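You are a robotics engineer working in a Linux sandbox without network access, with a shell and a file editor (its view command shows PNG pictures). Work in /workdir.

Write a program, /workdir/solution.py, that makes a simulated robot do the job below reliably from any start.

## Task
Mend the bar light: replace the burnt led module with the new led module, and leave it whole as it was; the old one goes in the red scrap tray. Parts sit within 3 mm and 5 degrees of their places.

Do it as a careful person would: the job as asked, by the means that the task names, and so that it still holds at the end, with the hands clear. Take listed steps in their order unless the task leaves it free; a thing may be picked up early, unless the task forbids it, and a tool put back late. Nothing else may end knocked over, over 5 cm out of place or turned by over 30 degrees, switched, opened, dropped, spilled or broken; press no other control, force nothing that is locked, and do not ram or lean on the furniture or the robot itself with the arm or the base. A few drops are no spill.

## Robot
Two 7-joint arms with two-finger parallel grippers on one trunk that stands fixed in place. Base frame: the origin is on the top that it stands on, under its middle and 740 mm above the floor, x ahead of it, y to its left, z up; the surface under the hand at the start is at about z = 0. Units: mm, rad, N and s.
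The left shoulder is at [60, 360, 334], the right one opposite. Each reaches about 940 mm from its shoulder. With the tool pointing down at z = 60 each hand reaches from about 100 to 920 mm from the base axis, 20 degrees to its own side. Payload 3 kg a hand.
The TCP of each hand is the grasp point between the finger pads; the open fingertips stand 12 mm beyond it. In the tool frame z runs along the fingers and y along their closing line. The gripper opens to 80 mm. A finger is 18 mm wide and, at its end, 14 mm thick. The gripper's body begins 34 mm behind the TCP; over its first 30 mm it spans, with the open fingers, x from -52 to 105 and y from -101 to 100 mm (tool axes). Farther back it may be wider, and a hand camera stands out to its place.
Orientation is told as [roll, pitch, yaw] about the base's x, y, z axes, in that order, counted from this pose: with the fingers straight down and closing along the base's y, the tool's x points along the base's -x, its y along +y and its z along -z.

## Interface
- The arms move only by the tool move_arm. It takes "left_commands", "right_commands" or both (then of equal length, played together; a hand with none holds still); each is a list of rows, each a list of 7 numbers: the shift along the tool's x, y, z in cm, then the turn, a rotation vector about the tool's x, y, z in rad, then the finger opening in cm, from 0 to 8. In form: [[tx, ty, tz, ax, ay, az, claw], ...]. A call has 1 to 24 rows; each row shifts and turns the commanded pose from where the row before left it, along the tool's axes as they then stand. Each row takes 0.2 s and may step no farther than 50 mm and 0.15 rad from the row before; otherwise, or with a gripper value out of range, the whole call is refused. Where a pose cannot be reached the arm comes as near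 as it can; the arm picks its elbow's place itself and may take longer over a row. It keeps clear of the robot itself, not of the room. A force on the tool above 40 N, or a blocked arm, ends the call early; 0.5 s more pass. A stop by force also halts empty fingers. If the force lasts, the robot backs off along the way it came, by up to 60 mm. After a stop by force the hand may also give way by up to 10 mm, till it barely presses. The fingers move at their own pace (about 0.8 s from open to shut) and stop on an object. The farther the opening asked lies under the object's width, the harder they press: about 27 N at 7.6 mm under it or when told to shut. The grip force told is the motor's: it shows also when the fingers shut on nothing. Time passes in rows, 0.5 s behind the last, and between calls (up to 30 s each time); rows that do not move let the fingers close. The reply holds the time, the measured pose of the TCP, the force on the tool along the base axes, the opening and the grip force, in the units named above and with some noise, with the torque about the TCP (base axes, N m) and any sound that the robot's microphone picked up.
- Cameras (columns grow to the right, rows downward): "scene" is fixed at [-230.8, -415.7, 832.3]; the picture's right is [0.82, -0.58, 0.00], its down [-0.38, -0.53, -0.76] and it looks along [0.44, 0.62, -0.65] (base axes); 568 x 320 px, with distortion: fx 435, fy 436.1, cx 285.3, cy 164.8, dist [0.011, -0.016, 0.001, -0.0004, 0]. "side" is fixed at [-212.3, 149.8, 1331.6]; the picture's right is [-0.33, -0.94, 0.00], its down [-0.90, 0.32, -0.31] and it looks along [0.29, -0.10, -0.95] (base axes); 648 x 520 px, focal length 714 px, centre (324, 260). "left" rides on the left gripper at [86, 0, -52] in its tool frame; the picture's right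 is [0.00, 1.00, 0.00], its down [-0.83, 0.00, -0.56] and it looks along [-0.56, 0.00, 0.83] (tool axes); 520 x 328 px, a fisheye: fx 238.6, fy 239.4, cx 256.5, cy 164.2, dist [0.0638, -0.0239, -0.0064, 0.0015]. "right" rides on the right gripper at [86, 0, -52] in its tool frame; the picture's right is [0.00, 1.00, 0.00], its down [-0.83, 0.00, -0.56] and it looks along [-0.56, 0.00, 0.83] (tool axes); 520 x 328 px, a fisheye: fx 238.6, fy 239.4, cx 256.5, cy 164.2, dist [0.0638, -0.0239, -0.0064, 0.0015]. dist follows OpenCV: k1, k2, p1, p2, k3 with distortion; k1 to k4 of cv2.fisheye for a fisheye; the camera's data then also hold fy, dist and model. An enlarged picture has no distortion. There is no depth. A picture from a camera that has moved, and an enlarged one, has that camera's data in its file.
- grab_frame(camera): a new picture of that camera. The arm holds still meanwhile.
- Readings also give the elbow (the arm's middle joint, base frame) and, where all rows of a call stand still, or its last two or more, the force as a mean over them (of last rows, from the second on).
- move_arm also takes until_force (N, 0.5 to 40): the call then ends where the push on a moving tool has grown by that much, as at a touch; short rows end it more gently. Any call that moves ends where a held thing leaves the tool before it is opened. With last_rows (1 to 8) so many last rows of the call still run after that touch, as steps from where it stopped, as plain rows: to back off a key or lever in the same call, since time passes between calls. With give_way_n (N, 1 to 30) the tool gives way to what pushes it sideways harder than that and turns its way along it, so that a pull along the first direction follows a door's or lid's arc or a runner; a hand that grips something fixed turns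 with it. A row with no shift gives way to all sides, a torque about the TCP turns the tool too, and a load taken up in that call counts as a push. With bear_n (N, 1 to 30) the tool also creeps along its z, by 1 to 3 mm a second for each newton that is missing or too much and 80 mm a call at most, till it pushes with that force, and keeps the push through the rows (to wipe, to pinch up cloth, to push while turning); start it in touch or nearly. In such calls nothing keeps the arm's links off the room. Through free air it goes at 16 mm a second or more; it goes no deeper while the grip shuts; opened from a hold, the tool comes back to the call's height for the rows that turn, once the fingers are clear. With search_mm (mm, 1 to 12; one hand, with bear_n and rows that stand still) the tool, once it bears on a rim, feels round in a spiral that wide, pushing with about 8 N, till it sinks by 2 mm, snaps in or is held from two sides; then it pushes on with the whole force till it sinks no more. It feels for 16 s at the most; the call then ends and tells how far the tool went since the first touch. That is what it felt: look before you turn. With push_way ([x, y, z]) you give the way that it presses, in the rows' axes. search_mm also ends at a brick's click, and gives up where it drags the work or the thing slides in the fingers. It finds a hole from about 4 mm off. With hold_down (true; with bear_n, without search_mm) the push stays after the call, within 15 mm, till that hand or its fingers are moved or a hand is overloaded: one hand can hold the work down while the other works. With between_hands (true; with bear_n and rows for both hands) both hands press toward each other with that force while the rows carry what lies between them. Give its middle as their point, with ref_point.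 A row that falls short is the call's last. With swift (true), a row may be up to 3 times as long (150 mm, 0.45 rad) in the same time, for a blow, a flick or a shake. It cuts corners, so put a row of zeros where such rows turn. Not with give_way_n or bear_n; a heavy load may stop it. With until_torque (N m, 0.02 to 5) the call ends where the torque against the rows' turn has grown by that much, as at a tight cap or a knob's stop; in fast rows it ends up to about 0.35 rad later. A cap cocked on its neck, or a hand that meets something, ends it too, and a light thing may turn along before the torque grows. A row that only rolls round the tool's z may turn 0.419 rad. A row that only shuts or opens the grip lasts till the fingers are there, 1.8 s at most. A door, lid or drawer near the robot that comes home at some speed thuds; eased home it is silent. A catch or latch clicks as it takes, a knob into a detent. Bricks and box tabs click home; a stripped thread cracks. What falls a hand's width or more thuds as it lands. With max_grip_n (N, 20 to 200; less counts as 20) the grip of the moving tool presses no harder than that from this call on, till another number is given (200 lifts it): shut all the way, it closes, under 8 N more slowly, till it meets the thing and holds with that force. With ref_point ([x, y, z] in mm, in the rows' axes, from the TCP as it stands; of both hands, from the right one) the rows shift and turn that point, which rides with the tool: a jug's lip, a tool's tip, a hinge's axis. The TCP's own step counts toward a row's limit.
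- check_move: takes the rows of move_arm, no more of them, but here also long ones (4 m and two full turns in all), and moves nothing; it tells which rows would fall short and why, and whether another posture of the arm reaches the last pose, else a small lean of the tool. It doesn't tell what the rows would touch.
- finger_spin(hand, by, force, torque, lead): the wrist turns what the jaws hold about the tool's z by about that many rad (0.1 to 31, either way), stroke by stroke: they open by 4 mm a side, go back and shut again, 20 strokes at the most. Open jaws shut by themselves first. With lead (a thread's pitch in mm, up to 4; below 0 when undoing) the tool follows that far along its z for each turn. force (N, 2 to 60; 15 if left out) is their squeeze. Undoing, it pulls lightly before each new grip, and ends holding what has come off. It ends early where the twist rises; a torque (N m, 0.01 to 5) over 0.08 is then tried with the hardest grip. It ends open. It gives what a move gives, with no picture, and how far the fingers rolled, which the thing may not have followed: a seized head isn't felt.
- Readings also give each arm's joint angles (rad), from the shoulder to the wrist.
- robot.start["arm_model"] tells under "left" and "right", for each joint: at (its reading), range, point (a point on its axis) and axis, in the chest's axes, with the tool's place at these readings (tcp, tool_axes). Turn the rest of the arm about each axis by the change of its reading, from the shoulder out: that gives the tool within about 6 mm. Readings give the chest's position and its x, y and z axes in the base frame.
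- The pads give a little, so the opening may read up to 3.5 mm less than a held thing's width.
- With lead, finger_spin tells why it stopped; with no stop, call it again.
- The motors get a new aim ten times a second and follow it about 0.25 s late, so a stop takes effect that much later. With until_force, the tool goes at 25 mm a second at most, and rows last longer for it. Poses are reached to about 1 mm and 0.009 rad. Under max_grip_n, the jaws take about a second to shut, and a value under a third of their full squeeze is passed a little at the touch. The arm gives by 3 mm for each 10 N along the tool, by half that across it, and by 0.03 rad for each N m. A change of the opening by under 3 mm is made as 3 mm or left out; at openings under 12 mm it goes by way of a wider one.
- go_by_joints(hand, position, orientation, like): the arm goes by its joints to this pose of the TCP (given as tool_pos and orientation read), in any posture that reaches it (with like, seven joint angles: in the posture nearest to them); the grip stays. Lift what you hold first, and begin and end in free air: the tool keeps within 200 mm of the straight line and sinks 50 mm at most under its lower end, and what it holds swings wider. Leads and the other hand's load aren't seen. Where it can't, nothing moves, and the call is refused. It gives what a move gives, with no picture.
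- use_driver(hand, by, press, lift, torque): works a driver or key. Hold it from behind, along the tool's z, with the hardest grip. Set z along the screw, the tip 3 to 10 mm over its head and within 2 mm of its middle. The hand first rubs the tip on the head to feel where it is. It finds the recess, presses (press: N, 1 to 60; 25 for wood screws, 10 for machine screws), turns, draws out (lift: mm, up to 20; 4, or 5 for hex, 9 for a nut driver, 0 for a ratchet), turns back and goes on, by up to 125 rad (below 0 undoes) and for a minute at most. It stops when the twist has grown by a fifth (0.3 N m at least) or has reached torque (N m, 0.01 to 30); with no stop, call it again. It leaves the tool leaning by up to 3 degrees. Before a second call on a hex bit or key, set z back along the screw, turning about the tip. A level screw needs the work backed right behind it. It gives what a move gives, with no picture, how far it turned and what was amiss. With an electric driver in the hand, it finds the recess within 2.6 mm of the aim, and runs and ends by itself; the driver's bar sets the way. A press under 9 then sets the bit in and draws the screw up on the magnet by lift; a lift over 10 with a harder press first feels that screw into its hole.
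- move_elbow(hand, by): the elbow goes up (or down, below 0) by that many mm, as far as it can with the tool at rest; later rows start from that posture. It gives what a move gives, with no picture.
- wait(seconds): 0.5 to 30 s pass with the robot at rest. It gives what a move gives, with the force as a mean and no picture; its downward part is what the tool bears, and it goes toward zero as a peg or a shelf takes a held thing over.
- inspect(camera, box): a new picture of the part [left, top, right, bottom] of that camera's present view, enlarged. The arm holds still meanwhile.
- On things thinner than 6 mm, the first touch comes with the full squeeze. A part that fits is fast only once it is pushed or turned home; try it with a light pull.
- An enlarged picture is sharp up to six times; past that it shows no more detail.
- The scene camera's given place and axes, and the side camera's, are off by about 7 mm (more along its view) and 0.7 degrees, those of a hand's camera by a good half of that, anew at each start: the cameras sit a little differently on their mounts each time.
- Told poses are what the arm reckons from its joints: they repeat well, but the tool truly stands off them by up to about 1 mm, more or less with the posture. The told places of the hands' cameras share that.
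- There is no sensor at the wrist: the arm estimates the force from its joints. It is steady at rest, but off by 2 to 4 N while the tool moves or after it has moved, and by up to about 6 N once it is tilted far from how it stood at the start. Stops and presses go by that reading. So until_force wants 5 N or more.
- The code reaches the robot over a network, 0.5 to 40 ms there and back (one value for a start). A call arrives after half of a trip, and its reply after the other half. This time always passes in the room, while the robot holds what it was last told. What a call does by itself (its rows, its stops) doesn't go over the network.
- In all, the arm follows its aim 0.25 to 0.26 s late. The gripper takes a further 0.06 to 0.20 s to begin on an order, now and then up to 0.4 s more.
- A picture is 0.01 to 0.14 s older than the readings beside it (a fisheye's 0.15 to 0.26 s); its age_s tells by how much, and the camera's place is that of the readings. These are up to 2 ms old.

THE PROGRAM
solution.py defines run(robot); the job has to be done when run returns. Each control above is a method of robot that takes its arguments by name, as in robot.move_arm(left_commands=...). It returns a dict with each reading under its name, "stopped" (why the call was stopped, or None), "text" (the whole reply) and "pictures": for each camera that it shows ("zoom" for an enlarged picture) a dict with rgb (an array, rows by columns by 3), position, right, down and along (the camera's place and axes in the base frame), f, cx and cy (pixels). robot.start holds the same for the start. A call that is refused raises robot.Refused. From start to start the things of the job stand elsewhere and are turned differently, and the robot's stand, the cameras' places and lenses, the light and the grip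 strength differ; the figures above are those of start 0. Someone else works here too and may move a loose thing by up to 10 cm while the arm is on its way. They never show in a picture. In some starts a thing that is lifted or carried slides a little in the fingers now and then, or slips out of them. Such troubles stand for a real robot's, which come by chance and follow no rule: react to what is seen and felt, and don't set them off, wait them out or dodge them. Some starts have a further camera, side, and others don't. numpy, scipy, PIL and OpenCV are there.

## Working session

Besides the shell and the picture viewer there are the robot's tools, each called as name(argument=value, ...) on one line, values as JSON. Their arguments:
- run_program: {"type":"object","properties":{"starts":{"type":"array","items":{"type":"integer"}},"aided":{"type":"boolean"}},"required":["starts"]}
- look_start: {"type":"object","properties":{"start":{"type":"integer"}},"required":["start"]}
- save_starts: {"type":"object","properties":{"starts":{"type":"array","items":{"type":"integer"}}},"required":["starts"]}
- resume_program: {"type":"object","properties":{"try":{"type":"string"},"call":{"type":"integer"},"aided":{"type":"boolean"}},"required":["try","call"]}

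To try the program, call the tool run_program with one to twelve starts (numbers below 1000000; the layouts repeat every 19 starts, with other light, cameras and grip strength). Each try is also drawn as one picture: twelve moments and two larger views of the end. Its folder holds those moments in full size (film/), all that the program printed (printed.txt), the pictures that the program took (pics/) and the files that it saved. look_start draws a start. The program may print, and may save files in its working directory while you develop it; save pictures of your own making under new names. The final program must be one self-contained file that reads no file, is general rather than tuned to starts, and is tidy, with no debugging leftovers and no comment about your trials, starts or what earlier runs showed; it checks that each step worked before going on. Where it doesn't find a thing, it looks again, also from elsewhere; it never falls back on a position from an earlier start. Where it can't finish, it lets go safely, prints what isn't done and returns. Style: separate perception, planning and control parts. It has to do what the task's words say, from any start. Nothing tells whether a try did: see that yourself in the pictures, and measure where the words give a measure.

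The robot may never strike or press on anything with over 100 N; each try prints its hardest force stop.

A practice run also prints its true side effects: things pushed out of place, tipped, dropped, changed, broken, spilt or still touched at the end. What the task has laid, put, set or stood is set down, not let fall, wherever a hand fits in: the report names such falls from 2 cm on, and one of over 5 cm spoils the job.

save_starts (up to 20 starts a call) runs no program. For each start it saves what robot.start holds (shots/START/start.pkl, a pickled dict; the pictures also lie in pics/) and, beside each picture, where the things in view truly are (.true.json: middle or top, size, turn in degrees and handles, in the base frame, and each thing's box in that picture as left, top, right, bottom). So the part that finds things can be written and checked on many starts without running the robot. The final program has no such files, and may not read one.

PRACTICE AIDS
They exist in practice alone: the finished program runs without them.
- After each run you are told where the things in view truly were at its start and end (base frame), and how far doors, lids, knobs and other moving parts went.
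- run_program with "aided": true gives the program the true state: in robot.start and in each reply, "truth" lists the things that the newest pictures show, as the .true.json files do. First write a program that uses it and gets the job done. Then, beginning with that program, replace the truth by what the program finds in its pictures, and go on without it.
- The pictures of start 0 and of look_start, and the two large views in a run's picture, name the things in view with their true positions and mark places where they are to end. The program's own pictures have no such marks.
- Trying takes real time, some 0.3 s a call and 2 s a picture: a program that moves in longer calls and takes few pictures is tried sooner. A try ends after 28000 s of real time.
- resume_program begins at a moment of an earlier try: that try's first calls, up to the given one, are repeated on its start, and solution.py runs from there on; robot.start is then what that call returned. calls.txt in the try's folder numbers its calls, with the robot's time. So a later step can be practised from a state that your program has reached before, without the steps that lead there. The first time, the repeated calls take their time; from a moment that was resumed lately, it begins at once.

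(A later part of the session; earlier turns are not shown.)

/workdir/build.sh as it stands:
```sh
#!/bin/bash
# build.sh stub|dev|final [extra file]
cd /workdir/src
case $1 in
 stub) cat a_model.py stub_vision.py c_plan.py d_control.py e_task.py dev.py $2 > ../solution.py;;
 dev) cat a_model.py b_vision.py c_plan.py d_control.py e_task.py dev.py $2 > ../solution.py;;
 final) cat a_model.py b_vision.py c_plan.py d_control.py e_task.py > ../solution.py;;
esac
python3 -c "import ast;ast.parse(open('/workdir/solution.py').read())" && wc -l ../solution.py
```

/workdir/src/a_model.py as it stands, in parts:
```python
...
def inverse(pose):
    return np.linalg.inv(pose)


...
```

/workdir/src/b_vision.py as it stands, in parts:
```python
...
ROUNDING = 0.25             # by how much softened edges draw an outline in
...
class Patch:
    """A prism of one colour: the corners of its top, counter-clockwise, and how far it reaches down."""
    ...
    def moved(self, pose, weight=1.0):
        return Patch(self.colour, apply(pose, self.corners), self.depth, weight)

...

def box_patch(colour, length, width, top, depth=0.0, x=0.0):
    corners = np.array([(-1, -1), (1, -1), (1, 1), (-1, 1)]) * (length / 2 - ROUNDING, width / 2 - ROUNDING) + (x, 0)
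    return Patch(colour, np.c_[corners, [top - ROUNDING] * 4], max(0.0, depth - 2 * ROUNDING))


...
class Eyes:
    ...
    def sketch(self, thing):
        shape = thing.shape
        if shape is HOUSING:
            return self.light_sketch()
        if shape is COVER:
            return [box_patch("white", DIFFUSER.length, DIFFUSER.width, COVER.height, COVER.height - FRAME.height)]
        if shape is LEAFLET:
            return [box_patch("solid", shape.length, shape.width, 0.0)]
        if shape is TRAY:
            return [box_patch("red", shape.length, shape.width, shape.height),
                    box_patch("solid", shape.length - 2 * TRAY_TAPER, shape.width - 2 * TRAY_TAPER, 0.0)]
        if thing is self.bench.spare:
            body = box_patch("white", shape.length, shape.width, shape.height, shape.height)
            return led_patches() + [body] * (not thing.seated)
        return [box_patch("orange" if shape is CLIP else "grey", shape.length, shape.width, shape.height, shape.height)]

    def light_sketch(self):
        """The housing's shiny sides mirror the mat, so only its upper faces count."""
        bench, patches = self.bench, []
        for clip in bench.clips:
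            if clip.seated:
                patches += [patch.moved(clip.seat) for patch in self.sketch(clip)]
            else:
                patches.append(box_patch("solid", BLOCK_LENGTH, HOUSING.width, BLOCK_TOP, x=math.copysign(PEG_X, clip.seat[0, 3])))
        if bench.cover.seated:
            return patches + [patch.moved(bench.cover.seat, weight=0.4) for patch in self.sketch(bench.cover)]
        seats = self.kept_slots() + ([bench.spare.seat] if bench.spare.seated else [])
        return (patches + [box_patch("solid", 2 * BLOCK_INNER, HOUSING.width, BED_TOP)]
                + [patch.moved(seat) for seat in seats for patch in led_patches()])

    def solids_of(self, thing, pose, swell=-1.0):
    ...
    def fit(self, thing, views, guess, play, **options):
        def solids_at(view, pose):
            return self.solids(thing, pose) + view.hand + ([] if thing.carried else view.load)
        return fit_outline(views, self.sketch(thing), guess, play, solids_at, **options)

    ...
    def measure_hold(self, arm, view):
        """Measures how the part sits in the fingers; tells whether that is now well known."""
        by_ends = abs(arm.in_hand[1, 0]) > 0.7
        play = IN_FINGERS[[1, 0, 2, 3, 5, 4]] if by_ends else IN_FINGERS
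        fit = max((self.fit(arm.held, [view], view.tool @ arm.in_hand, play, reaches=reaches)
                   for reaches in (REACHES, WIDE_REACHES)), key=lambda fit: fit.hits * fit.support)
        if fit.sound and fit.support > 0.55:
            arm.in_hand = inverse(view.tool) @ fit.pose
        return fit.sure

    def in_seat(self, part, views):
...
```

```bash
cd /workdir && sed -n 330,590p src/c_plan.py
```

```text
                break
        return stances

    def lookouts(self, arm, point, height, count):
        """Stances that face a point from different sides, the nearest first."""
        for rise in (0, 80, 160):
            stances = self.stances_facing(arm, point, height + rise)
            if len(stances):
                break
        chosen = []
        for stance in sorted(stances, key=lambda q: np.linalg.norm((q - arm.stance) * [1, 1, 1, 100, 0])):
            if len(chosen) < count and all(abs(wrap(stance[3] - q[3])) > 0.9 for q in chosen):
                chosen.append(stance)
        return chosen

    def calibration_stances(self, arm):
        """Views of the light from two heights and from sides far apart."""
        centre = self.bench.housing.pose[:3, 3]
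        chosen = self.lookouts(arm, centre, 230, 1)
        for height in (130, 170, 230, 300):
            stances = self.stances_facing(arm, centre, height)
            if len(stances) and np.ptp(stances[:, 3]) > 1.5:
                middle = (stances[:, 3].min() + stances[:, 3].max()) / 2
                return chosen + [stances[np.argmin(abs(stances[:, 3] - middle - turn))] for turn in (-1.3, 0, 1.3)]
        return chosen + self.lookouts(arm, centre, 170, 3)

    def hover_for(self, arm, target):
        """The least height over the target at which the held part may be moved sideways."""
        load = part_slab(arm.held.shape, arm.in_hand)
        for height in range(int(HOVER), 90, 3):
            if self.load_room(load, raised(target, height))[0] > TRAVEL_GAP + 2:
                return float(height)
        return 90.0

    def peeks(self, arm, target):
        """Stances from which the camera sees past the held part to its seat: (ahead, aside, up, turn) off it."""
        offsets = {CLIP: [(20, 0, 0, 0), (0, 0, 15, 0), (0, 30, 0, 0), (0, -30, 0, 0)],
                   COVER: [(0, side * aside, 0, side * turn) for aside, turn in ((70, 0), (55, 0), (0, 0.6), (0, 0.4))
                           for side in (1, -1)]}.get(arm.held.shape, [(0, 0, 0, 0), (15, 0, 10, 0)])
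        above = raised(target, self.hover_for(arm, target))
        stances = np.array([above + [*apply(frame_at(yaw=target[3]), offset[:3]), offset[3], 0] for offset in offsets])
        load = part_slab(arm.held.shape, arm.in_hand)
        margin = np.minimum.reduce([self.reach_margin(arm, stances), self.load_room(load, stances) - TRAVEL_GAP,
                                    self.hand_room(hand_slabs(arm.opening), stances) - WORK_GAP])
        return [stances[i] for i in np.argsort(margin < 2, kind="stable") if margin[i] > 0][:4] or [above]

    # ---- grasps

    def stance_for(self, arm, pose, in_hand):
        return self.for_arm(arm, stance_of(pose @ inverse(in_hand)))

    def stances_over(self, arm, spots, z, in_hand):
        """The stances that put the held part on spots (x, y, yaw) at height z."""
        q = stance_of(frame_at(z=z) @ inverse(in_hand))
        cos, sin = np.cos(spots[:, 2]), np.sin(spots[:, 2])
        return self.for_arm(arm, np.stack(np.broadcast_arrays(
            spots[:, 0] + cos * q[0] - sin * q[1], spots[:, 1] + sin * q[0] + cos * q[1],
            q[2], spots[:, 2] + q[3], q[4]), axis=-1))

    def work_margin(self, arm, stances, grasp, part, support=None):
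        """How comfortably the open hand fits round the part at each stance and above it (below 0: not at all)."""
        stances = np.atleast_2d(stances)
        return np.minimum.reduce([self.hand_room(body_slabs(), stances, [part]) - WORK_GAP,
                                  self.hand_room(finger_slabs(grasp.opening), stances, [part, support]) - WORK_GAP,
                                  self.reach_margin(arm, stances),
                                  self.reach_margin(arm, raised(stances, grasp.hover + 5))])

    @staticmethod
    def stance_cost(arm, stances, margin):
        heading = np.arctan2(stances[..., 1] - arm.shoulder[1], stances[..., 0] - arm.shoulder[0])
        return (4 * np.maximum(0, 25 - margin) + 30 * np.maximum(0, 6 - margin)
                + 40 * np.maximum(0, abs(stances[..., 3] - heading) - 1.2))

    def transfers(self, part, goal, working):
        """(arm, grasp, goal) for moving the part, the easiest first; then ways with a stop on the mat."""
        support = self.bench.housing if self.bench.on_light(part) else self.bench.rest
        for direct in (True, False):
            ways = []
            for arm in self.arms:
                for grasp in grasps_for(part.shape, by_ends=not direct and not part.seated):
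                    origin = self.stance_for(arm, part.pose, grasp.in_hand)
                    margin = self.work_margin(arm, origin, grasp, part, support)[0]
                    if margin > 0:
                        cost = (self.stance_cost(arm, origin, margin) + grasp.awkwardness
                                + 100 * (arm is not working) + 150 * self.failures[arm, grasp])
                        ways.append((cost, arm, grasp, origin))
            stages = [goal] if direct else [Goal(ASIDE, taker) for taker in self.takers(part, goal)]
            plans = []
            for cost, arm, grasp, origin in sorted(ways, key=lambda way: way[0]):
                if len(plans) >= 4 and cost > min(plan[0] for plan in plans):
                    break
                for stage in stages:
                    places = self.places(arm, part, stage, grasp, grasp.in_hand, origin)
                    if places:
                        plans.append((cost + places[0][0], arm, grasp, stage))
            for _, arm, grasp, stage in sorted(plans, key=lambda plan: plan[0])[:4]:
                yield arm, grasp, stage

    def takers(self, part, goal):
        """The best (arm, grasp) for bringing the part to its goal, if it could be picked up at will."""
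        ways = []
        for arm in self.arms if goal.kind != ASIDE else ():
            for grasp in grasps_for(part.shape):
                places = self.places(arm, part, goal, grasp, grasp.in_hand, None)
                if places:
                    ways.append((places[0][0] + grasp.awkwardness, arm, grasp))
        return [way[1:] for way in sorted(ways, key=lambda way: way[0])[:3]]

    # ---- places

    def places(self, arm, part, goal, grasp, in_hand, origin):
        """(cost, pose) of the best ways to set the part down at its goal."""
        if goal.kind == SEAT:
            return self.seat_places(arm, part, grasp, in_hand)
        if goal.kind == SCRAP:
            return self.tray_places(arm, part, grasp, in_hand)
        return self.free_places(arm, part, grasp, in_hand, origin, goal.taker)

    def seat_places(self, arm, part, grasp, in_hand):
        """The cover and the module also fit the other way round, which is the second choice."""
        places = []
        for turn in (0.0,) if part.shape is CLIP else (0.0, math.pi):
            pose = self.bench.housing.pose @ part.seat @ frame_at(yaw=turn)
            stance = self.stance_for(arm, pose, in_hand)
            margin = self.work_margin(arm, stance, grasp, part, self.bench.housing)[0]
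            if margin > -2:
                places.append((self.stance_cost(arm, stance, margin) + 400 * (turn > 0), pose))
        return sorted(places, key=lambda place: place[0])

    @staticmethod
    def best_places(spots, z, cost, count=3):
        places = []
        for i in np.argsort(cost):
            if len(places) == count or not np.isfinite(cost[i]):
                break
            if all(np.hypot(*(spots[i, :2] - pose[:2, 3])) + 60 * abs(wrap(spots[i, 2] - yaw_of(pose))) > 35
                   for _, pose in places):
                places.append((cost[i], frame_at(spots[i, 0], spots[i, 1], z, spots[i, 2])))
        return places

    def tray_places(self, arm, part, grasp, in_hand):
        tray = self.bench.tray.pose
        grid = np.array([(x, y, 0) for x in range(-40, 41, 8) for y in range(-24, 25, 4)], float)
        spots = np.array([(*point[:2], yaw_of(tray) + turn) for point in apply(tray, grid)
                          for turn in np.arange(-6, 6) * math.pi / 6])
        z = tray[2, 3] + TRAY_FLOOR
        stances = self.stances_over(arm, spots, z, in_hand)
        margin = np.minimum(self.work_margin(arm, stances, grasp, part),
                            self.load_room(part_slab(part.shape, in_hand), stances, [part]) - WORK_GAP)
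        margin = np.minimum(margin, self.reach_margin(arm, raised(stances, TRAY.height + 10)))
        cost = self.stance_cost(arm, stances, margin) + np.hypot(*(spots[:, :2] - tray[:2, 3]).T)
        return self.best_places(spots, z, np.where(margin > 2, cost, np.inf))

    def free_places(self, arm, part, grasp, in_hand, origin, taker=None):
        """Bare mat near the origin, out of the way of all other work."""
        shape = part.shape
        spots = np.stack(np.meshgrid(np.arange(30, 400, 12.0), np.arange(-420, 421, 12.0),
                                     np.arange(-12, 12) * math.pi / 12), axis=-1).reshape(-1, 3)
        spots = spots[self.mat.room_at(spots[:, :2]) > shape.width / 2 + 10]
        stances = self.stances_over(arm, spots, 0.0, in_hand)
        load = part_slab(shape, in_hand)
        keep = self.reach_margin(arm, raised(stances, 70)) > 12
        keep[keep] = side_gaps(placed(load, stances[keep], False), self.finger_zones(part)).min(axis=1) > 0
        low = np.vstack([load, finger_slabs(grasp.opening)[::2]])
        keep[keep] = self.mat.room_under(placed(low, stances[keep], False)).min(axis=1) > 8
        spots, stances = spots[keep], stances[keep]
        if not len(spots):
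            return []
        margin = np.minimum.reduce([
            self.work_margin(arm, stances, grasp, None if part.seated else part) - 4,
            self.load_room(load, stances, [part]) - 14,
            side_gaps(placed(load, stances, False), self.finger_zones(part)).min(axis=1) + 6,
            self.mat.room_from_strangers(placed(body_slabs()[:3], stances)).min(axis=1)])
        if taker is not None:
            next_arm, next_grasp = taker
            next_stances = self.stances_over(next_arm, spots, 0.0, next_grasp.in_hand)
            margin = np.minimum(margin, self.work_margin(next_arm, next_stances, next_grasp, part) - 8)
        cramped = np.maximum(0, 70 - self.reach_margin(arm, stances)) + np.maximum(0, 140 - stances[:, 0])
        cost = (self.stance_cost(arm, stances, margin) + 2.5 * cramped
                + 0.5 * np.hypot(*(stances[:, :2] - origin[:2]).T) + 30 * abs(stances[:, 3] - origin[3]))
        return self.best_places(spots, 0.0, np.where(margin > 0, cost, np.inf))

    def finger_zones(self, part):
        """Ground that the fingers need beside the other things."""
        bench = self.bench
        zones = [slab(bench.housing.pose, 0, 0, HOUSING.length / 2 + 10, HOUSING.width / 2 + 28, 0), outline(bench.tray)]
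        for other in bench.parts:
            if other is not part and not other.seated and other.pose is not None:
                ends = 30 if other is bench.spare else 8
                zones.append(slab(other.pose, 0, 0, other.shape.length / 2 + ends, other.shape.width / 2 + 32, 0))
        return np.array(zones)

    def neighbours(self, part):
        """The loose parts that lie so near the part or the light that they may hinder the fingers."""
        bench = self.bench
        others = [other for other in bench.loose if other in bench.parts and other is not part and not bench.in_tray(other)]
        gaps = {other: side_gaps(np.array(outline(other)), np.array([outline(part), outline(bench.housing)])).min()
                for other in others}
        return sorted((other for other in others if gaps[other] < 30), key=gaps.get)

    # ---- making room round the light

    def light_margins(self, shifts):
        """For each shift of the housing, how well the worst of its seats can be reached."""
        bench = self.bench
        seats = [(part.shape, part.seat) for part in (*bench.clips, bench.cover)]
        if not bench.spare.seated:
            slots = [module_seat(slot) for slot in (-1, 0, 1)] if bench.spare.seat is None else [bench.spare.seat]
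            seats += [(MODULE, seat) for seat in slots]
        worst = np.inf
        for shape, seat in seats:
            best = -np.inf
            for arm in self.arms:
                for grasp in grasps_for(shape):
                    if grasp.lean == 0 or shape is CLIP:
                        stances = self.stance_for(arm, bench.housing.pose @ seat, grasp.in_hand) + shifts
                        best = np.maximum(best, np.minimum.reduce([
                            self.hand_room(hand_slabs(grasp.opening), stances, [bench.housing]) - WORK_GAP,
                            self.reach_margin(arm, stances), self.reach_margin(arm, raised(stances, grasp.hover + 5))]))
            worst = np.minimum(worst, best)
        return worst

    def better_shift(self, wanted, dragged):
        """None if all seats are reached well enough, else the least shift of the housing that helps."""
        housing = self.bench.housing
        now = self.light_margins(np.zeros((1, 5)))[0]
        if now >= wanted:
            return None
        steps = np.arange(-60, 61, 4.0)
        shifts = np.array([(x, y, 0, 0, 0) for x in steps for y in steps])
        shifts = shifts[np.hypot(*(dragged + shifts[:, :2]).T) <= LONGEST_DRAG]
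        slid = self.load_room(np.array([outline(housing)]) * [1, 1, 1, 1, 1, 0], shifts, [housing])
        shifts = shifts[slid > TRAVEL_GAP]
        if not len(shifts):
            return None
        margins = np.minimum(self.light_margins(shifts), wanted + 8)
        best = np.argmax(margins - 0.1 * np.hypot(*shifts[:, :2].T))
        return shifts[best] if margins[best] > now + 3 else None

    def drags(self, shift):
        """(arm, part, grasp) for sliding the light by its cover or by an end, the easiest first."""
        housing, cover = self.bench.housing, self.bench.cover
        handles = [(housing, Grasp(HOUSING, end * PEG_X, turn, lean, 200 - 800 * lean))
                   for end in (1, -1) for turn in (0.0, math.pi) for lean in (0.0, -0.15)]
        if cover.seated:
            handles += [(cover, Grasp(COVER, along, turn, 0.0, 2 * abs(along)))
                        for along in range(-60, 61, 15) for turn in (0.0, math.pi)]
        ways = []
        for arm in self.arms:
            for part, grasp in handles:
                stance = self.stance_for(arm, part.pose, grasp.in_hand)
                margin = self.work_margin(arm, [stance, stance + shift], grasp, part, housing).min()
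                if margin > 0:
                    ways.append((self.stance_cost(arm, stance, margin) + grasp.awkwardness, arm, part, grasp))
        return [way[1:] for way in sorted(ways, key=lambda way: way[0])[:4]]
```

```bash
cd /workdir && cat src/d_control.py src/dev.py
```

```text
# ======================================================================
# Control
# ======================================================================

MAX_ROWS = 24
FREE_STEP = 40.0        # mm a row with empty fingers
CARRY_STEP = 25.0
TURN_STEP = 0.14
GENTLE_GRIP = 20
FULL_GRIP = 200


class Arm:
    """One arm: keeps track of the commanded pose and turns stances into rows."""

    def __init__(self, robot, name):
        self.robot, self.name = robot, name
        self.side = 1 if name == "left" else -1
        self.shoulder = np.array(robot.start["arm_model"][name]["point"][0][:2], float)
        self.sounds = ""
        self.held = None        # the Thing in the fingers
        self.grasp = None
        self.in_hand = None     # its pose in the tool's frame
        self.held_width = None
        self._read(robot.start)
        self.claw = min(80.0, self.opening)
        self.aim = self.tool.copy()
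        self.stance = stance_of(self.tool)

    def _read(self, reply):
        roll, pitch, yaw = reply[self.name + "_orientation"]
        self.tool = frame_at(*reply[self.name + "_tool_pos"], yaw, pitch, roll) @ FINGERS_DOWN
        self.opening = reply[self.name + "_opening"]
        self.joints = reply[self.name + "_joint angles"]
        self.stop = reply["stopped"] or ""
        self.sounds += " ".join(line for line in reply["text"].splitlines() if line.startswith("heard"))

    def _rows(self, stances):
        rows, last = [], self.aim
        for stance in stances:
            pose = tool_frame(stance)
            step = inverse(last) @ pose
            turn = Rotation.from_matrix(step[:3, :3]).as_rotvec()
            rows.append([*(step[:3, 3] / 10).tolist(), *turn.tolist(), self.claw / 10])
            last = pose
        return rows

    def _pieces(self, path, step, turn_step):
        stances, last = [], self.stance
        for goal in path:
            change = goal - last
            count = max(1, math.ceil(np.linalg.norm(change[:3]) / step),
                        math.ceil(np.linalg.norm(change[3:]) / turn_step))
            stances += [last + change * (i + 1) / count for i in range(count)]
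            last = goal
        return stances

    def _take_measured_pose(self):
        stance = stance_of(self.tool)
        stance[3] = self.stance[3] + wrap(stance[3] - self.stance[3])
        self.aim, self.stance = self.tool.copy(), stance

    def _send(self, stances, **options):
        """Plays the stances; tells whether the arm got through them."""
        reply = self.robot.move_arm(**{self.name + "_commands": self._rows(stances)}, **options)
        self._read(reply)
        first, last = self.stance, stances[-1]
        if reply["stopped"] is None and "out of reach" not in reply["text"]:
            self.aim, self.stance = tool_frame(last), last
            return True
        if np.allclose(first[[0, 1, 3, 4]], last[[0, 1, 3, 4]]) and "out of reach" not in reply["text"]:
            self.stance = raised(last, self.tool[2, 3] - last[2])
            self.aim = tool_frame(self.stance)
        else:
            turned = np.array([first[3]] + [s[3] for s in stances])
            nearest = np.argmin(abs(wrap(turned - stance_of(self.tool)[3])))
            self.stance = np.array([*first[:3], turned[nearest], 0.0])
            self._take_measured_pose()
        return False

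    def _check_hold(self):
        """A part that has slipped out is lost from there, and the fingers let go of whatever they caught."""
        if self.held is not None and ("left the tool" in self.stop or self.opening < self.held_width - 4):
            part = self.held
            part.pose, part.lost = self.tool @ self.in_hand, True
            self.release()
            raise Slipped(f"the {part.label} slipped out of the fingers")

    def _trim_aim(self):
        """In free air the measured pose slowly corrects what is believed to be commanded."""
        error = inverse(self.aim) @ self.tool
        trim = np.eye(4)
        trim[:3, :3] = Rotation.from_rotvec(0.2 * Rotation.from_matrix(error[:3, :3]).as_rotvec()).as_matrix()
        trim[:3, 3] = 0.2 * error[:3, 3]
        self.aim = self.aim @ trim

    def refused_stances(self, path):
        """Asks the robot about a path; gives the stances on it that it would not get to."""
        coarseness = 1.0
        while len(stances := self._pieces(path, 40 * coarseness, 0.3 * coarseness)) > MAX_ROWS:
            coarseness *= 1.3
            if coarseness > 8:
                return [path[len(path) // 2]]
        try:
            text = self.robot.check_move(**{self.name + "_commands": self._rows(stances)})["text"]
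        except self.robot.Refused:
            return [path[len(path) // 2]]
        short = re.search(r"would fall short: row (\d+)", text)
        if short is None:
            return []
        return [stances[int(short[1]) - 1]] + stances[-1:] * ("no clear posture" in text)

    def take_posture(self, joints):
        """Swings the elbow round while the tool ends where it is; keeps the old posture if it can't."""
        x, y, z, yaw, pitch = self.stance.tolist()
        try:
            self._read(self.robot.go_by_joints(hand=self.name, position=[x, y, z],
                                               orientation=[0.0, pitch, wrap(yaw)], like=joints))
        except self.robot.Refused:
            return
        self.aim = tool_frame(self.stance)

    def follow(self, path, step=None, settle=0, free=True):
        """Goes along the stances of a path."""
        step = step or (CARRY_STEP if self.held else FREE_STEP)
        stances = self._pieces(path, step, TURN_STEP)
        stances += [stances[-1]] * settle
        for start in range(0, len(stances), MAX_ROWS):
            arrived = self._send(stances[start:start + MAX_ROWS])
            self._check_hold()
            if not arrived:
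                raise (Bumped if self.stop else Unreachable)(f"the {self.name} arm was stopped on its way")
        if free:
            self._trim_aim()

    def lower(self, height, force, step=2.0):
        """Sinks to that height or until it bears on something; tells whether it touched."""
        stances = self._pieces([raised(self.stance, height - self.stance[2])], step, TURN_STEP)
        for start in range(0, len(stances), MAX_ROWS):
            arrived = self._send(stances[start:start + MAX_ROWS], until_force=force)
            self._check_hold()
            if not arrived:
                return True
        return False

    def set_claw(self, opening, **options):
        self.claw = opening
        self._send([self.stance] * 2, **options)

    def close(self):
        """Meets the part gently, then holds it with the full grip."""
        self.set_claw(0.0, max_grip_n=GENTLE_GRIP)
        self.set_claw(0.0, max_grip_n=FULL_GRIP)

    def hold(self, part, grasp):
        self.held, self.grasp, self.in_hand, self.held_width = part, grasp, grasp.in_hand, self.opening
        part.seated, part.carried = False, True

    def release(self):
        self.held.carried = False
        self.held = self.in_hand = None
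        self.set_claw(self.grasp.opening)

    def heard(self):
        sounds, self.sounds = self.sounds, ""
        return sounds


# ---------------------------------------------------------------- dev hooks
import pickle, sys, time, traceback


class Spy:
    """Wraps the robot: logs calls, records pictures with the state."""
    def __init__(self, robot):
        self._r = robot; self.start = robot.start; self.Refused = robot.Refused
        self.job = None; self.shots = []; self.log = []; self.n = 0; self.seen = {}; self.t = 0; self.checks = 0; self.failed = 0; self.last = robot.start
    def state(self):
        b = self.job.bench
        names = dict(housing=b.housing, clip0=b.clips[0], clip1=b.clips[1], cover=b.cover, burnt=b.burnt, spare=b.spare, rest=b.rest, tray=b.tray, leaflet=b.leaflet)
        st = {k: dict(pose=v.pose, seat=v.seat, seated=v.seated, lost=v.lost) for k, v in names.items()}
        arm = self.job.working
        st["held"] = next((k for k, v in names.items() if arm is not None and v is arm.held), None)
        st["in_hand"] = None if arm is None else arm.in_hand
        return st
    def __getattr__(self, name):
        f = getattr(self._r, name)
        def call(**kw):
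            if self.n > 900 or self.failed > 60: raise SystemError("too long")
            r = f(**kw); self.n += 1
            stack = "/".join(fr.name for fr in traceback.extract_stack()[:-1] if fr.name not in ("_run_module_as_main", "_run_code", "MAIN", "views_from", "look_from", "transfer", "deliver", "step", "<module>", "run", "_send", "mend", "call", "<genexpr>", "<listcomp>", "wrapped"))[-70:]
            self.t = r.get("t", self.t)
            if name == "check_move":
                self.checks += 1
                if "would fall short" in r["text"]: self.failed += 1; self.log.append(f"{self.n} check {stack} {r['text'][:300]!r}")
                return r
            if "left_tool_pos" in r: self.last = r
            h = "left" if "left_commands" in kw or kw.get("camera") == "left" else "right"
            heard = [l for l in r["text"].splitlines() if l.startswith("heard")]
            self.log.append(f"{self.n} t={self.t} {name} {h} {stack} pos={r.get(h+'_tool_pos')} o={r.get(h+'_orientation')} F={r.get(h+'_ft_force')} open={r.get(h+'_opening')} {r['stopped'] or ''} {heard or ''} {'OUT OF REACH' if 'out of reach' in r['text'] else ''}")
            if r["stopped"] and "until_force" not in kw: print(f"  #{self.n} STOP {stack[-40:]}: {r['stopped'][:90]}")
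            if any("pop" not in l and "snap" not in l for l in heard): print(f"  #{self.n}", heard)
            for cam, p in (r.get("pictures") or {}).items():
                if name in ("grab_frame", "inspect"):
                    p = dict(p); p["png"] = cv2.imencode(".png", p.pop("rgb"))[1]
                    self.shots.append(dict(n=self.n, cam=kw["camera"], kind=cam, pic=p, stack=stack, truth=r.get("truth"), state=self.state(),
                                           reply={k: v for k, v in self.last.items() if k not in ("pictures", "truth", "text")}))
            if name == "grab_frame" and r.get("truth"):
                self.log.append("      " + "; ".join(f"{t['name'][:9]} {t['centre']} {t['yaw']} {t['tilt']}" for t in r["truth"] if "centre" in t and any(k in t["name"] for k in ("led", "clip", "glare", "opal", "housing", "red", "rest"))))
            return r
        return call


_Job = Job


def run(robot):
    spy = Spy(robot); t0 = time.time()
    job = spy.job = Job(spy)
    for name in ("pick", "place", "hunt"):
        def wrapped(*a, _f=getattr(job, name), _n=name):
            d = [getattr(x, "label", None) or getattr(x, "name", None) or (x.kind + ("*" if x.taker else "") if hasattr(x, "kind") else f"g{x.shift:.0f}/{x.turn:.1f}/{x.lean}") for x in a if not isinstance(x, tuple)]
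            spy.log.append(f"== {_n} {d}")
            if _n != "place": print(f"#{spy.n} {_n}", *d, end="; " if _n == "pick" else "\n")
            else: print(d[1])
            return _f(*a)
        setattr(job, name, wrapped)
    try:
        MAIN(job)
    except Exception:
        traceback.print_exc(file=sys.stdout)
    finally:
        print("calls", spy.n, "checks", spy.checks, "failed", spy.failed, "pics", len(spy.shots), "t", spy.t, "real", round(time.time() - t0), "cpu", round(time.process_time()))
        pickle.dump(spy.shots, open("shots.pkl", "wb")); open("log.txt", "w").write("\n".join(spy.log))


def MAIN(job):
    job.mend(); job.leave(); print("UNDONE:", job.left_undone())
```

```bash
cd /workdir && cat src/e_task.py
```

```text
# ======================================================================
# The job
# ======================================================================

SAFE_HEIGHT = 400.0
CLEAR_HEIGHT = 110.0    # the hand and its load pass over all the things of the job
PARKED_JOINTS = [0.0, -0.5, -0.9, 2.2, -0.4, 1.3, 0.1]
GUARD_FORCE = 10.0
SNAP_FORCE = 30.0
SEAT_TOLERANCE = 3.0    # a part that misses its pins or peg stays 6 mm high or more
GROUND_TOLERANCE = 9.0
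DISPLACED = 8.0
REGRIPS = (4.0, -1.5, 5.5, 3.0)
NUDGES = ((0, 0), (0, 0), (0, 0), (1.5, 0), (-1.5, 0), (0, 1.2), (0, -1.2))
MAX_STEPS = 30


class Job:

    def __init__(self, robot):
        self.arms = [Arm(robot, "right"), Arm(robot, "left")]
        self.bench = Bench()
        mat = Mat(self.bench)
        self.eyes = Eyes(robot, self.bench, mat)
        self.planner = Planner(self.bench, mat, self.arms)
        self.working = None
        self.surveyed = False
        self.dragged = np.zeros(2)
        self.comfort = 4.0      # the least reach to spare at the light's seats

    # ---- getting about

    def go(self, arm, goal, then=(), settle=0):
        path = self.planner.route(arm, goal, then)
        if path is None:
            raise Unreachable(f"the {arm.name} arm finds no way to {np.round(goal[:3])}")
        arm.follow(path, settle=settle)

    def rise(self, arm):
        if arm.stance[2] < CLEAR_HEIGHT:
            with suppress(Unreachable):
                self.go(arm, raised(arm.stance, CLEAR_HEIGHT - arm.stance[2]))

    def park(self, arm):
        """Out to the side, with the shoulder turned so that it leaves the other arm most room."""
        self.go(arm, np.array([300, arm.side * 760, SAFE_HEIGHT, arm.side * 0.8, 0]))
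        if abs(arm.joints[0] - PARKED_JOINTS[0]) > 0.3:
            arm.take_posture(PARKED_JOINTS)

    def engage(self, arm):
        """Only one arm is over the mat at a time."""
        if self.working is not arm:
            self.park(self.working)
        self.working = arm

    def views_from(self, arm, stances):
        """Pictures from those of the stances that the arm gets to."""
        for stance in stances:
            try:
                self.go(arm, stance, settle=2)
            except Unreachable:
                continue
            yield self.eyes.look(arm)

    # ---- finding things

    def survey(self):
        """Finds the things of the job, and how each camera sits on its hand."""
        bench, seen = self.bench, []
        if self.working is None:
            for arm in self.arms:
                arm.follow([raised(arm.stance, SAFE_HEIGHT - arm.stance[2])])
            self.working = self.arms[-1]
        for arm in self.arms:
            self.engage(arm)
            views = list(self.views_from(arm, self.planner.survey_stances(arm)[:2]))
            for thing in (bench.leaflet, bench.housing):
                if not (views and self.eyes.locate(thing, views)) and thing.pose is None:
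                    self.hunt(thing)
            seen = views + self.calibrate(arm) + seen
        self.eyes.locate(bench.leaflet, seen)
        for thing in (bench.tray, bench.spare):
            if not self.eyes.locate_among(thing, seen):
                self.hunt(thing)
        self.surveyed = True

    def calibrate(self, arm):
        for _ in range(3):
            self.engage(arm)
            views = list(self.views_from(arm, self.planner.calibration_stances(arm)))
            if views and self.eyes.calibrate(arm, views):
                return views
            self.hunt(self.bench.housing)
        raise Trouble(f"the {arm.name} camera could not be calibrated")

    def hunt(self, thing):
        """Looks for a thing: first round its last place, then over the whole mat, with either arm."""
        first, thing.lost = self.working, True
        self.rise(first)
        for arm in [first] if first.held else sorted(self.arms, key=lambda arm: arm is not first):
            self.engage(arm)
            stances = self.planner.survey_stances(arm)
            if thing.pose is not None:
                stances = self.planner.lookouts(arm, thing.pose[:3, 3], 170, 3) + stances
            for view in self.views_from(arm, stances):
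                if self.eyes.locate(thing, [view]):
                    if thing in self.bench.parts:
                        self.tell_height(arm, thing, view)
                    return
        raise Trouble(f"the {thing.label} was not found")

    def tell_height(self, arm, part, view):
        """A second view from another side shows what the part lies on."""
        for second in islice(self.views_from(arm, self.planner.lookouts(arm, part.pose[:3, 3], 130, 2)[::-1]), 1):
            self.eyes.locate(part, [view, second])

    def sight(self, thing, views):
        """Measures a thing in one view after the other till it is seen well; it must be where it was believed to be."""
        believed, found = thing.pose, False
        for view in views:
            fit = self.eyes.locate(thing, [view])
            found = found or fit is not None
            if fit and (fit.doubt[:2].max() < 0.5 or drift(believed, thing.pose) > DISPLACED):
                break
        if not found:
            self.hunt(thing)
        if not found or drift(believed, thing.pose) > DISPLACED:
            raise Trouble(f"the {thing.label} was not where it had been")

    def find_burnt(self):
        bench = self.bench
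        for arm in sorted(self.arms, key=lambda arm: arm is not self.working):
            self.engage(arm)
            for view in self.views_from(arm, self.planner.lookouts(arm, bench.housing.pose[:3, 3], 130, 4)):
                slot = self.eyes.burnt_slot(view) if self.eyes.locate(bench.housing, [view]) else None
                if slot is not None:
                    bench.burnt.seat = bench.spare.seat = module_seat(slot)
                    bench.move(bench.housing, bench.housing.pose)
                    return
        bench.housing.lost = True
        raise Trouble("the burnt module was not made out")

    def listen(self, arm):
        """The clip at the fingers snaps as it latches, and pops as it comes free."""
        clip = min(self.bench.clips, key=lambda clip: (not clip.carried) * math.dist(clip.pose[:3, 3], arm.tool[:3, 3]))
        for sound in re.findall("snap|pop", arm.heard()):
            clip.latched = sound == "snap"

    # ---- taking a part

    def grip(self, arm, part, grasp):
        """Closes the fingers on the part, by a last look from just above it; gives their stance."""
        self.engage(arm)
        if abs(arm.claw - grasp.opening) > 1:
            arm.set_claw(grasp.opening)
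        target = self.planner.stance_for(arm, part.pose, grasp.in_hand)
        self.go(arm, raised(target, grasp.hover), then=[target], settle=2)
        self.sight(self.bench.housing if part.seated else part, [self.eyes.look(arm)])
        target = self.planner.stance_for(arm, part.pose, grasp.in_hand)
        arm.follow([raised(target, grasp.hover - 4)], settle=1)
        if not (arm.lower(target[2], GUARD_FORCE) and arm.stance[2] > target[2] + 1.5):
            arm.close()
            self.listen(arm)
            if abs(arm.opening - grasp.span + 1) < 3:
                return target
        self.back_off(arm, grasp)
        self.planner.failures[arm, grasp] += 1
        (self.bench.housing if part.seated else part).lost = True
        raise Trouble(f"the fingers did not get hold of the {part.label}")

    def back_off(self, arm, grasp):
        if arm.claw != grasp.opening:
            arm.set_claw(grasp.opening)
        arm.follow([raised(arm.stance, grasp.hover)], step=7, settle=2)
        self.listen(arm)

    def regrip(self, arm, grasp, stance):
        arm.set_claw(grasp.opening)
        arm.follow([stance], step=2, settle=1, free=False)
        arm.close()
        self.listen(arm)

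    def twist(self, arm, clip):
        start = arm.stance
        for turn in (0.02, 0.035):
            if clip.latched:
                arm.follow([start + [0, 0, 0.5, turn, 0], start + [0, 0, 1.0, -turn, 0], raised(start, 1.5)],
                           settle=1, free=False)
                self.listen(arm)

    def unlatch(self, arm, clip, grasp, target):
        """A straight pull would lift the whole light; a slight twist frees the clip, at one height of grip or another."""
        self.twist(arm, clip)
        if not clip.latched:
            return
        for height in REGRIPS:
            self.regrip(arm, grasp, raised(target, height))
            self.twist(arm, clip)
            if not clip.latched:
                return self.regrip(arm, grasp, target)
        self.back_off(arm, grasp)
        self.planner.failures[arm, grasp] += 1
        raise Trouble("the end clip does not come off")

    def pick(self, arm, part, grasp):
        target = self.grip(arm, part, grasp)
        if part.latched:
            self.unlatch(arm, part, grasp, target)
        arm.hold(part, grasp)
        arm.follow([raised(target, 14)], step=3.5, free=False)
        arm.follow([raised(target, self.planner.hover_for(arm, target))], step=10, settle=2)
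        self.eyes.measure_hold(arm, self.eyes.look(arm))

    def make_room(self):
        """Slides the light a little if it stands too near the robot for the hands to get at all of it."""
        housing = self.bench.housing
        shift = self.planner.better_shift(self.comfort, self.dragged)
        for arm, handle, grasp in () if shift is None else self.planner.drags(shift):
            try:
                target = self.grip(arm, handle, grasp)
            except Unreachable:
                continue
            try:
                arm.follow([target + shift], step=3.0, free=False)
            finally:
                self.dragged += (arm.stance - target)[:2]
                self.bench.move(housing, frame_at(*(arm.stance - target)[:2]) @ housing.pose)
                self.back_off(arm, grasp)
            return self.sight(housing, [self.eyes.look(arm)])

    # ---- setting a part down

    def approach(self, arm, goal, pose):
        """Brings the held part over its goal, by a last look at both; gives the goal's pose as now seen."""
        planner, part = self.planner, arm.held
        anchor = {SEAT: self.bench.housing, SCRAP: self.bench.tray}.get(goal.kind)
        target = planner.stance_for(arm, pose, arm.in_hand)
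        stances = planner.peeks(arm, target) if goal.kind == SEAT else [raised(target, planner.hover_for(arm, target))]
        measured = []

        def views():
            for view in self.views_from(arm, stances):
                measured.append(self.eyes.measure_hold(arm, view))
                yield view
            if not measured:
                raise Unreachable(f"the {arm.name} arm does not reach the place for the {part.label}")

        if anchor is None:
            next(views())
            return pose
        offset = inverse(anchor.pose) @ pose
        self.sight(anchor, views())
        if goal.kind == SEAT and not any(measured):
            raise Trouble(f"it is not seen how the {part.label} sits in the fingers")
        return anchor.pose @ offset

    def set_down(self, arm, target, tolerance):
        self.go(arm, raised(target, self.planner.hover_for(arm, target)), then=[target], settle=1)
        arm.lower(target[2] - 0.5, GUARD_FORCE)
        if arm.stance[2] > target[2] + tolerance:
            arm.follow([raised(arm.stance, 20)], step=5)
            raise Trouble(f"the {arm.held.label} came to rest too high")

    def latch(self, arm, target):
        """Presses the held clip home; since the arm gives, it aims below the seat."""
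        clip = arm.held
        for depth in (5.0, 7.0, 9.0, 11.0):
            stopped = not clip.latched and arm.lower(target[2] - depth, SNAP_FORCE, step=1.0)
            self.listen(arm)
            if stopped or clip.latched:
                break
        arm.follow([raised(target, -1.0)], step=2, free=False)
        self.listen(arm)
        if not clip.latched:
            arm.follow([raised(target, HOVER)], step=4)
            raise Trouble("the end clip did not snap in")

    def place(self, arm, goal, nudge=(0, 0)):
        planner, part, grasp = self.planner, arm.held, arm.grasp
        places = planner.places(arm, part, goal, grasp, arm.in_hand, arm.stance)
        if not places:
            return False
        pose = places[0][1]
        try:
            pose = self.approach(arm, goal, pose)
            target = planner.stance_for(arm, pose @ frame_at(*nudge), arm.in_hand)
            self.set_down(arm, target, SEAT_TOLERANCE if goal.kind == SEAT else GROUND_TOLERANCE)
        except Trouble as trouble:
            if arm.held and (isinstance(trouble, Unreachable) or goal.kind == ASIDE):
                planner.refusals[arm].append(planner.stance_for(arm, pose, arm.in_hand))
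            raise
        if goal.kind == SEAT and part.shape is CLIP:
            self.latch(arm, target)
        arm.release()
        part.pose, part.seated = pose, goal.kind == SEAT
        self.back_off(arm, grasp)
        self.confirm(arm, part)
        return True

    def confirm(self, arm, part):
        """Sees that the part lies where it was put; if not, it counts as lost."""
        bench = self.bench
        if not part.seated:
            part.lost = not self.eyes.locate(part, [self.eyes.look(arm)])
        elif not self.seen_in_seat(arm, part):
            part.seated, part.lost, bench.housing.lost = part.latched, not part.latched, True
            raise Trouble(f"the {part.label} is not seen in its seat")

    def seen_in_seat(self, arm, part):
        lookouts = self.planner.lookouts(arm, part.pose[:3, 3], 130, 2)
        return any(self.eyes.locate(self.bench.housing, [view]) and self.eyes.in_seat(part, [view])
                   for view in chain([self.eyes.look(arm)], self.views_from(arm, lookouts)))

    def deliver(self, arm, goal):
        """Tries the goal several times; tells whether the part got there."""
        for nudge in NUDGES:
            try:
                return self.place(arm, goal, nudge)
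            except Trouble as trouble:
                if arm.held is None or isinstance(trouble, Bumped):
                    raise
                print("Once more:", trouble)
        return False

    def put_away(self, arm):
        """Frees the hand of a part that did not get to its goal."""
        part = arm.held
        self.planner.failures[arm, arm.grasp] += 1
        if not self.deliver(arm, Goal(ASIDE)):
            self.planner.forget_refusals()
            raise Trouble(f"there is no place to put the {part.label} down")
        part.lost = True

    # ---- the order of the work

    def next_move(self):
        """The part to be moved next and its goal, or None when all is done."""
        bench = self.bench
        in_the_way = [] if bench.cover.seated and bench.spare.seated else bench.clips + [bench.cover] * (not bench.spare.seated)
        for part in in_the_way:
            if bench.on_light(part):
                return part, Goal(ASIDE)
        if bench.burnt.seat is None:
            self.find_burnt()
        if not bench.in_tray(bench.burnt):
            return bench.burnt, Goal(SCRAP)
        for part in (bench.spare, bench.cover, *bench.clips):
            if not bench.fixed(part):
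                return part, Goal(SEAT)
        return None

    def transfer(self, part, goal):
        """Moves the part to its goal, or at least on its way; tells whether there was a way to try."""
        tried = False
        for arm, grasp, stage in self.planner.transfers(part, goal, self.working):
            tried = True
            try:
                self.pick(arm, part, grasp)
            except Unreachable:
                if arm.held is None:
                    self.planner.refusals[arm].append(self.planner.stance_for(arm, part.pose, grasp.in_hand))
                    continue
            if self.deliver(arm, stage) and stage is goal:
                self.planner.forget_refusals()
            break
        return tried

    def clear_the_way(self, part):
        """With no way to move the part, the arms start afresh and the nearest loose part is moved off."""
        self.park(self.working)
        self.planner.forget_refusals()
        self.comfort += 6.0
        for neighbour in self.planner.neighbours(part):
            if self.transfer(neighbour, Goal(ASIDE)):
                break
        raise Trouble(f"neither arm could move the {part.label}")

    def step(self):
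        """Does the next thing that is to be done; tells whether the job is finished."""
        if not self.surveyed:
            self.survey()
        if self.working.held:
            self.put_away(self.working)
        for thing in self.bench.loose:
            if thing.lost:
                self.hunt(thing)
        move = self.next_move()
        if move is not None:
            self.make_room()
            if not self.transfer(*move):
                self.clear_the_way(move[0])
        return move is None

    def mend(self):
        for _ in range(MAX_STEPS):
            try:
                if self.step():
                    return
            except Trouble as trouble:
                print("Setback:", trouble)
                for thing in self.bench.loose if isinstance(trouble, Bumped) and self.surveyed else ():
                    thing.lost = True

    def leave(self):
        """Sets down whatever is still held and takes the hand away."""
        arm = self.working
        if arm is None:
            return
        with suppress(Trouble):
            if arm.held:
                self.put_away(arm)
        with suppress(Trouble):
            if arm.held:
                arm.lower(arm.grasp.shape.grip_height, GUARD_FORCE)
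                arm.release()
        with suppress(Trouble):
            self.rise(arm)
            self.planner.forget_refusals()
            self.park(arm)

    def left_undone(self):
        bench = self.bench
        undone = [] if bench.in_tray(bench.burnt) else ["the burnt module is not in the scrap tray"]
        return undone + [f"the {part.label} is not fitted" for part in (bench.spare, bench.cover, *bench.clips)
                         if not bench.fixed(part)]


def run(robot):
    job = Job(robot)
    try:
        job.mend()
        job.leave()
    except robot.Refused as refusal:
        print("The robot refused a call:", refusal)
    undone = job.left_undone()
    print("Not done: " + "; ".join(undone) if undone else "The bar light is mended.")
```

```bash
cd /workdir && cp -r src src_bak4 && python3 - <<'E'
import re
p='src/b_vision.py'; s=open(p).read()
s=s.replace('''def box_patch(colour, length, width, top, depth=0.0, x=0.0):
    corners = np.array([(-1, -1), (1, -1), (1, 1), (-1, 1)]) * (length / 2 - ROUNDING, width / 2 - ROUNDING) + (x, 0)
    return Patch(colour, np.c_[corners, [top - ROUNDING] * 4], max(0.0, depth - 2 * ROUNDING))''','''def box_patch(colour, length, width, top, depth=0.0, x=0.0, rounding=ROUNDING):
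    corners = np.array([(-1, -1), (1, -1), (1, 1), (-1, 1)]) * (length / 2 - rounding, width / 2 - rounding) + (x, 0)
    return Patch(colour, np.c_[corners, [top - rounding] * 4], max(0.0, depth - 2 * rounding))''')
s=s.replace('''body = box_patch("white", shape.length, shape.width, shape.height, shape.height)''','''body = box_patch("white", shape.length, shape.width, shape.height, shape.height, rounding=0.0)''')
s=s.replace('''            arm.in_hand = inverse(view.tool) @ fit.pose
        return fit.sure''','''            arm.in_hand = inverse(view.tool) @ fit.pose
            view.load = self.solids_of(arm.held, fit.pose, 1.5)
        return fit.sure''')
s=s.replace("patch.moved(bench.cover.seat, weight=0.4)","patch.moved(bench.cover.seat, weight=0.25)")
open(p,'w').write(s)
p='src/c_plan.py'; s=open(p).read()
s=s.replace("CLIP: [(20, 0, 0, 0), (0, 0, 15, 0),","CLIP: [(20, 0, 0, 0), (0, 0, 22, 0),")
open(p,'w').write(s)
E
cat rel.py; cat lg.sh; cat fk.sh
```

```text
"""error of (seat - held part) as seen vs truth, in the tool's upright frame"""
exec(open('/workdir/vt.py').read())
import collections,os
SWELL=3
def collect(runs):
    data=[]
    for run in runs:
        S=load(run); eyes,_=calib(run,S); b=eyes.bench
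        for i,s in enumerate(S):
            st=s["state"]; held=st["held"]
            if not held or "approach/sight" not in s["stack"] or held=="burnt" or not s["truth"]: continue
            data.append((run,eyes,s,mkview(s,eyes.cameras)))
    return data
def evaluate(data,verbose=True):
    out=collections.defaultdict(list)
    for run,eyes,s,v in data:
        b=eyes.bench; st=s["state"]; held=st["held"]; names=setstate(b,st); part=names[held]
        arm=FakeArm(s["cam"]); arm.held=part; arm.in_hand=st["in_hand"]
        v.load=eyes.solids_of(part,v.tool@arm.in_hand,3)
        ok=eyes.measure_hold(arm,v); v.load=eyes.solids_of(part,v.tool@arm.in_hand,SWELL); f=eyes.locate(b.housing,[v])
        if f is None: print(run,s["n"],"no housing"); continue
        P=v.tool@arm.in_hand; U=frame_at(yaw=yaw_of(v.tool@FINGERS_DOWN))[:3,:3]
        tp=true_pose(s,held,P); th=true_pose(s,"housing",b.housing.pose)
        if tp is None or th is None: continue
        if held.startswith("clip"):
            # better truth of the housing: mean over its modules, all share the pose
            pass
        seat=(b.housing.pose@part.seat)[:3,3]; th=th if th[:2,0]@b.housing.pose[:2,0]>0 else th@frame_at(yaw=math.pi)
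        tseat=(th@part.seat)[:3,3]
        if held.startswith("clip"):
            oc=[t for t in s["truth"] if t["name"]=="end clip" and t["centre"][2]==52 and np.hypot(*(np.array(t["centre"][:2])-tseat[:2]))>150]
            if oc: tseat=(tseat+np.r_[2*th[:2,3]-oc[0]["centre"][:2],tseat[2]])/2
        ep=U.T@(apply(P,[0,0,part.shape.height/2 if held!="cover" else 9])-tp[:3,3]-[0,0,part.shape.height/2 if held!="cover" else 9]); eh=U.T@(seat-tseat)
        pitch=np.degrees(stance_of(U_(U)@P@FINGERS_DOWN)[4])
        out[held[:4]].append([*ep,*eh[:2],*(eh-ep)[:2],pitch])
        if verbose: print(run[4:],s["n"],s["cam"][0],held,"part",ep.round(1),"seat",eh[:2].round(1),"rel",(eh-ep)[:2].round(1),"pitch %.1f"%pitch,"doubt",f.doubt[:2].round(2),ok)
    for k,L in out.items(): print(k,len(L),"mean",np.mean(L,0).round(2),"sd",np.std(L,0).round(2))
def U_(U):
    T=np.eye(4); T[:3,:3]=U.T; return T
if __name__=="__main__":
    evaluate(collect([os.path.basename(p) for a in sys.argv[1:] for p in sorted(glob.glob(f"runs/{a}*"))]))
#!/bin/bash
# lg.sh run from to : compact log
awk -v a=$2 -v b=$3 '{ if ($1 ~ /^[0-9]+$/) n=$1; if (n>=a && n<=b) print }' runs/$1/log.txt | sed -E 's/move_arm //; s/ pos=None.*//; s/t=[0-9.]+ //; s/\.0([],])/\1/g; s/\.0 / /g; s/, /,/g; s/stopped in row/row/; s/the commanded pose is now.*//' | cut -c1-${W:-230}
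#!/bin/bash
python3 fake.py "$@" 2>&1 | sed -E 's/#[0-9]+ pick //; s/ module//; s/end //; s/\/0\.0;/;/; s/ \{.*//; s/ checks.*real/ real/; s/left/L/; s/right/R/' | tr '\n' '|' | sed 's/=====/\n=/g' | cut -c1-${W:-520}; echo
```

```bash
cd /workdir && ./build.sh dev && sed -i 's/^SWELL=3/SWELL=1.5/' rel.py && timeout 500 python3 rel.py 024 | tail -50
```

```text
2032 ../solution.py
start19 156 r spare part [-1.5 -0.9  0.8] seat [ 0.  -0.3] rel [1.5 0.5] pitch -0.3 doubt [0.09 0.16] True
start19 163 r spare part [ 0.1 -0.4  0. ] seat [-0.2 -1.4] rel [-0.3 -1. ] pitch 0.9 doubt [0.09 0.14] True
start19 183 r cover part [-0.  -1.1 -1.1] seat [ 0.2 -0.1] rel [0.2 1.1] pitch -0.0 doubt [0.09 0.12] True
start19 209 l clip0 part [0.3 0.8 0.2] seat [0.8 1. ] rel [0.5 0.2] pitch 0.6 doubt [0.21 0.49] True
start19 237 r clip1 part [ 0.5 -1.3 -0.1] seat [ 0.5 -1.5] rel [ 0.  -0.2] pitch 0.6 doubt [0.22 0.5 ] True
start19 244 r clip1 part [ 0.8 -0.5 -0.3] seat [ 0.5 -1. ] rel [-0.3 -0.5] pitch -0.0 doubt [0.23 0.52] True
start23 156 r spare part [ 0.5  0.8 -0.3] seat [-0.6  0.8] rel [-1.1 -0. ] pitch 0.3 doubt [0.1  0.13] True
start23 176 r cover part [ 0.  -0.  -1.3] seat [0.3 1. ] rel [0.2 1. ] pitch -0.6 doubt [0.1  0.12] True
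start23 196 r clip0 part [ 0.4  0.5 -0.4] seat [0.3 1.1] rel [-0.1  0.6] pitch -0.3 doubt [0.14 0.53] True
start23 217 r clip1 part [ 0.3  0.1 -0.1] seat [1.4 0.5] rel [1.1 0.4] pitch 0.0 doubt [0.28 0.56] True
start27 194 l spare part [-0.5 -0.8  0.1] seat [ 0.1 -0.6] rel [0.7 0.2] pitch -0.3 doubt [0.1  0.14] True
start27 214 l cover part [ 0.7  0.  -0.9] seat [-0.3 -0.4] rel [-1.1 -0.4] pitch 0.3 doubt [0.1  0.12] True
start27 239 r clip0 part [ 0.8 -0.8  0.1] seat [ 0.8 -1.4] rel [ 0.  -0.6] pitch -0.4 doubt [0.15 0.41] True
start27 260 r clip1 part [ 1.2 -0.9  0.3] seat [ 1.9 -0.4] rel [0.6 0.5] pitch 0.2 doubt [0.2  0.54] True
start30 149 l spare part [-0.2 -0.4 -0.1] seat [ 0.2 -0.4] rel [0.4 0. ] pitch 0.4 doubt [0.1  0.13] True
start30 173 r cover part [ 0.5  0.1 -0.9] seat [-0.4  0.7] rel [-0.8  0.6] pitch -0.0 doubt [0.09 0.11] True
start30 176 r cover part [ 0.5  0.2 -1. ] seat [-0.4  0.7] rel [-0.9  0.5] pitch -0.0 doubt [0.09 0.11] True
start30 201 l clip0 part [ 0.5 -0.5  0.3] seat [ 1.7 -0.3] rel [1.3 0.2] pitch 0.3 doubt [0.24 0.43] True
start30 204 l clip0 part [-0.2 -0.8  0.1] seat [ 1.8 -0.8] rel [2.  0.1] pitch 0.4 doubt [0.44 0.44] True
start30 225 l clip1 part [ 0.6  0.2 -0.2] seat [0.5 0.9] rel [-0.1  0.7] pitch -0.5 doubt [0.22 0.55] True
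start32 177 r spare part [-0.1 -0.4 -0.6] seat [-0.6 -1. ] rel [-0.5 -0.6] pitch 0.4 doubt [0.08 0.16] True
start32 198 r cover part [-1.9 -0.1 -0.6] seat [-1.2 -0.7] rel [ 0.8 -0.6] pitch 0.1 doubt [0.12 0.12] True
start32 223 l clip0 part [ 0.2 -1.1  0.2] seat [ 1.6 -0.7] rel [1.5 0.4] pitch 0.3 doubt [0.19 0.53] True
start32 273 r clip1 part [-0.8 -1.   0. ] seat [ 0.3 -0.3] rel [1.1 0.7] pitch 0.5 doubt [0.18 0.59] True
start33 177 r spare part [ 2.4  1.2 -0.1] seat [2.  0.8] rel [-0.4 -0.5] pitch 0.2 doubt [0.09 0.14] True
start33 197 r cover part [ 2.2  0.8 -0.9] seat [1.6 0.3] rel [-0.5 -0.6] pitch -0.4 doubt [0.1  0.11] True
start33 217 r clip0 part [ 2.3  0.9 -0.7] seat [0.8 0.7] rel [-1.5 -0.1] pitch -0.1 doubt [0.17 0.4 ] True
start33 238 r clip1 part [1.8 1.7 0.1] seat [2.9 0.6] rel [ 1.1 -1. ] pitch 0.1 doubt [0.24 0.44] True
start33 245 r clip1 part [ 1.6  1.3 -0.3] seat [2.7 0.3] rel [ 1.1 -1. ] pitch 0.2 doubt [0.24 0.44] True
spar 7 mean [ 0.09 -0.11 -0.02  0.14 -0.3   0.05 -0.19  0.24] sd [1.1  0.76 0.41 0.83 0.77 0.8  0.5  0.38]
cove 7 mean [ 0.27 -0.01 -0.96 -0.03  0.22 -0.3   0.23 -0.09] sd [1.13 0.54 0.19 0.81 0.58 0.65 0.69 0.28]
clip 15 mean [ 0.69 -0.11 -0.04  1.24 -0.09  0.55  0.02  0.12] sd [0.76 0.92 0.27 0.81 0.86 0.86 0.56 0.34]
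```

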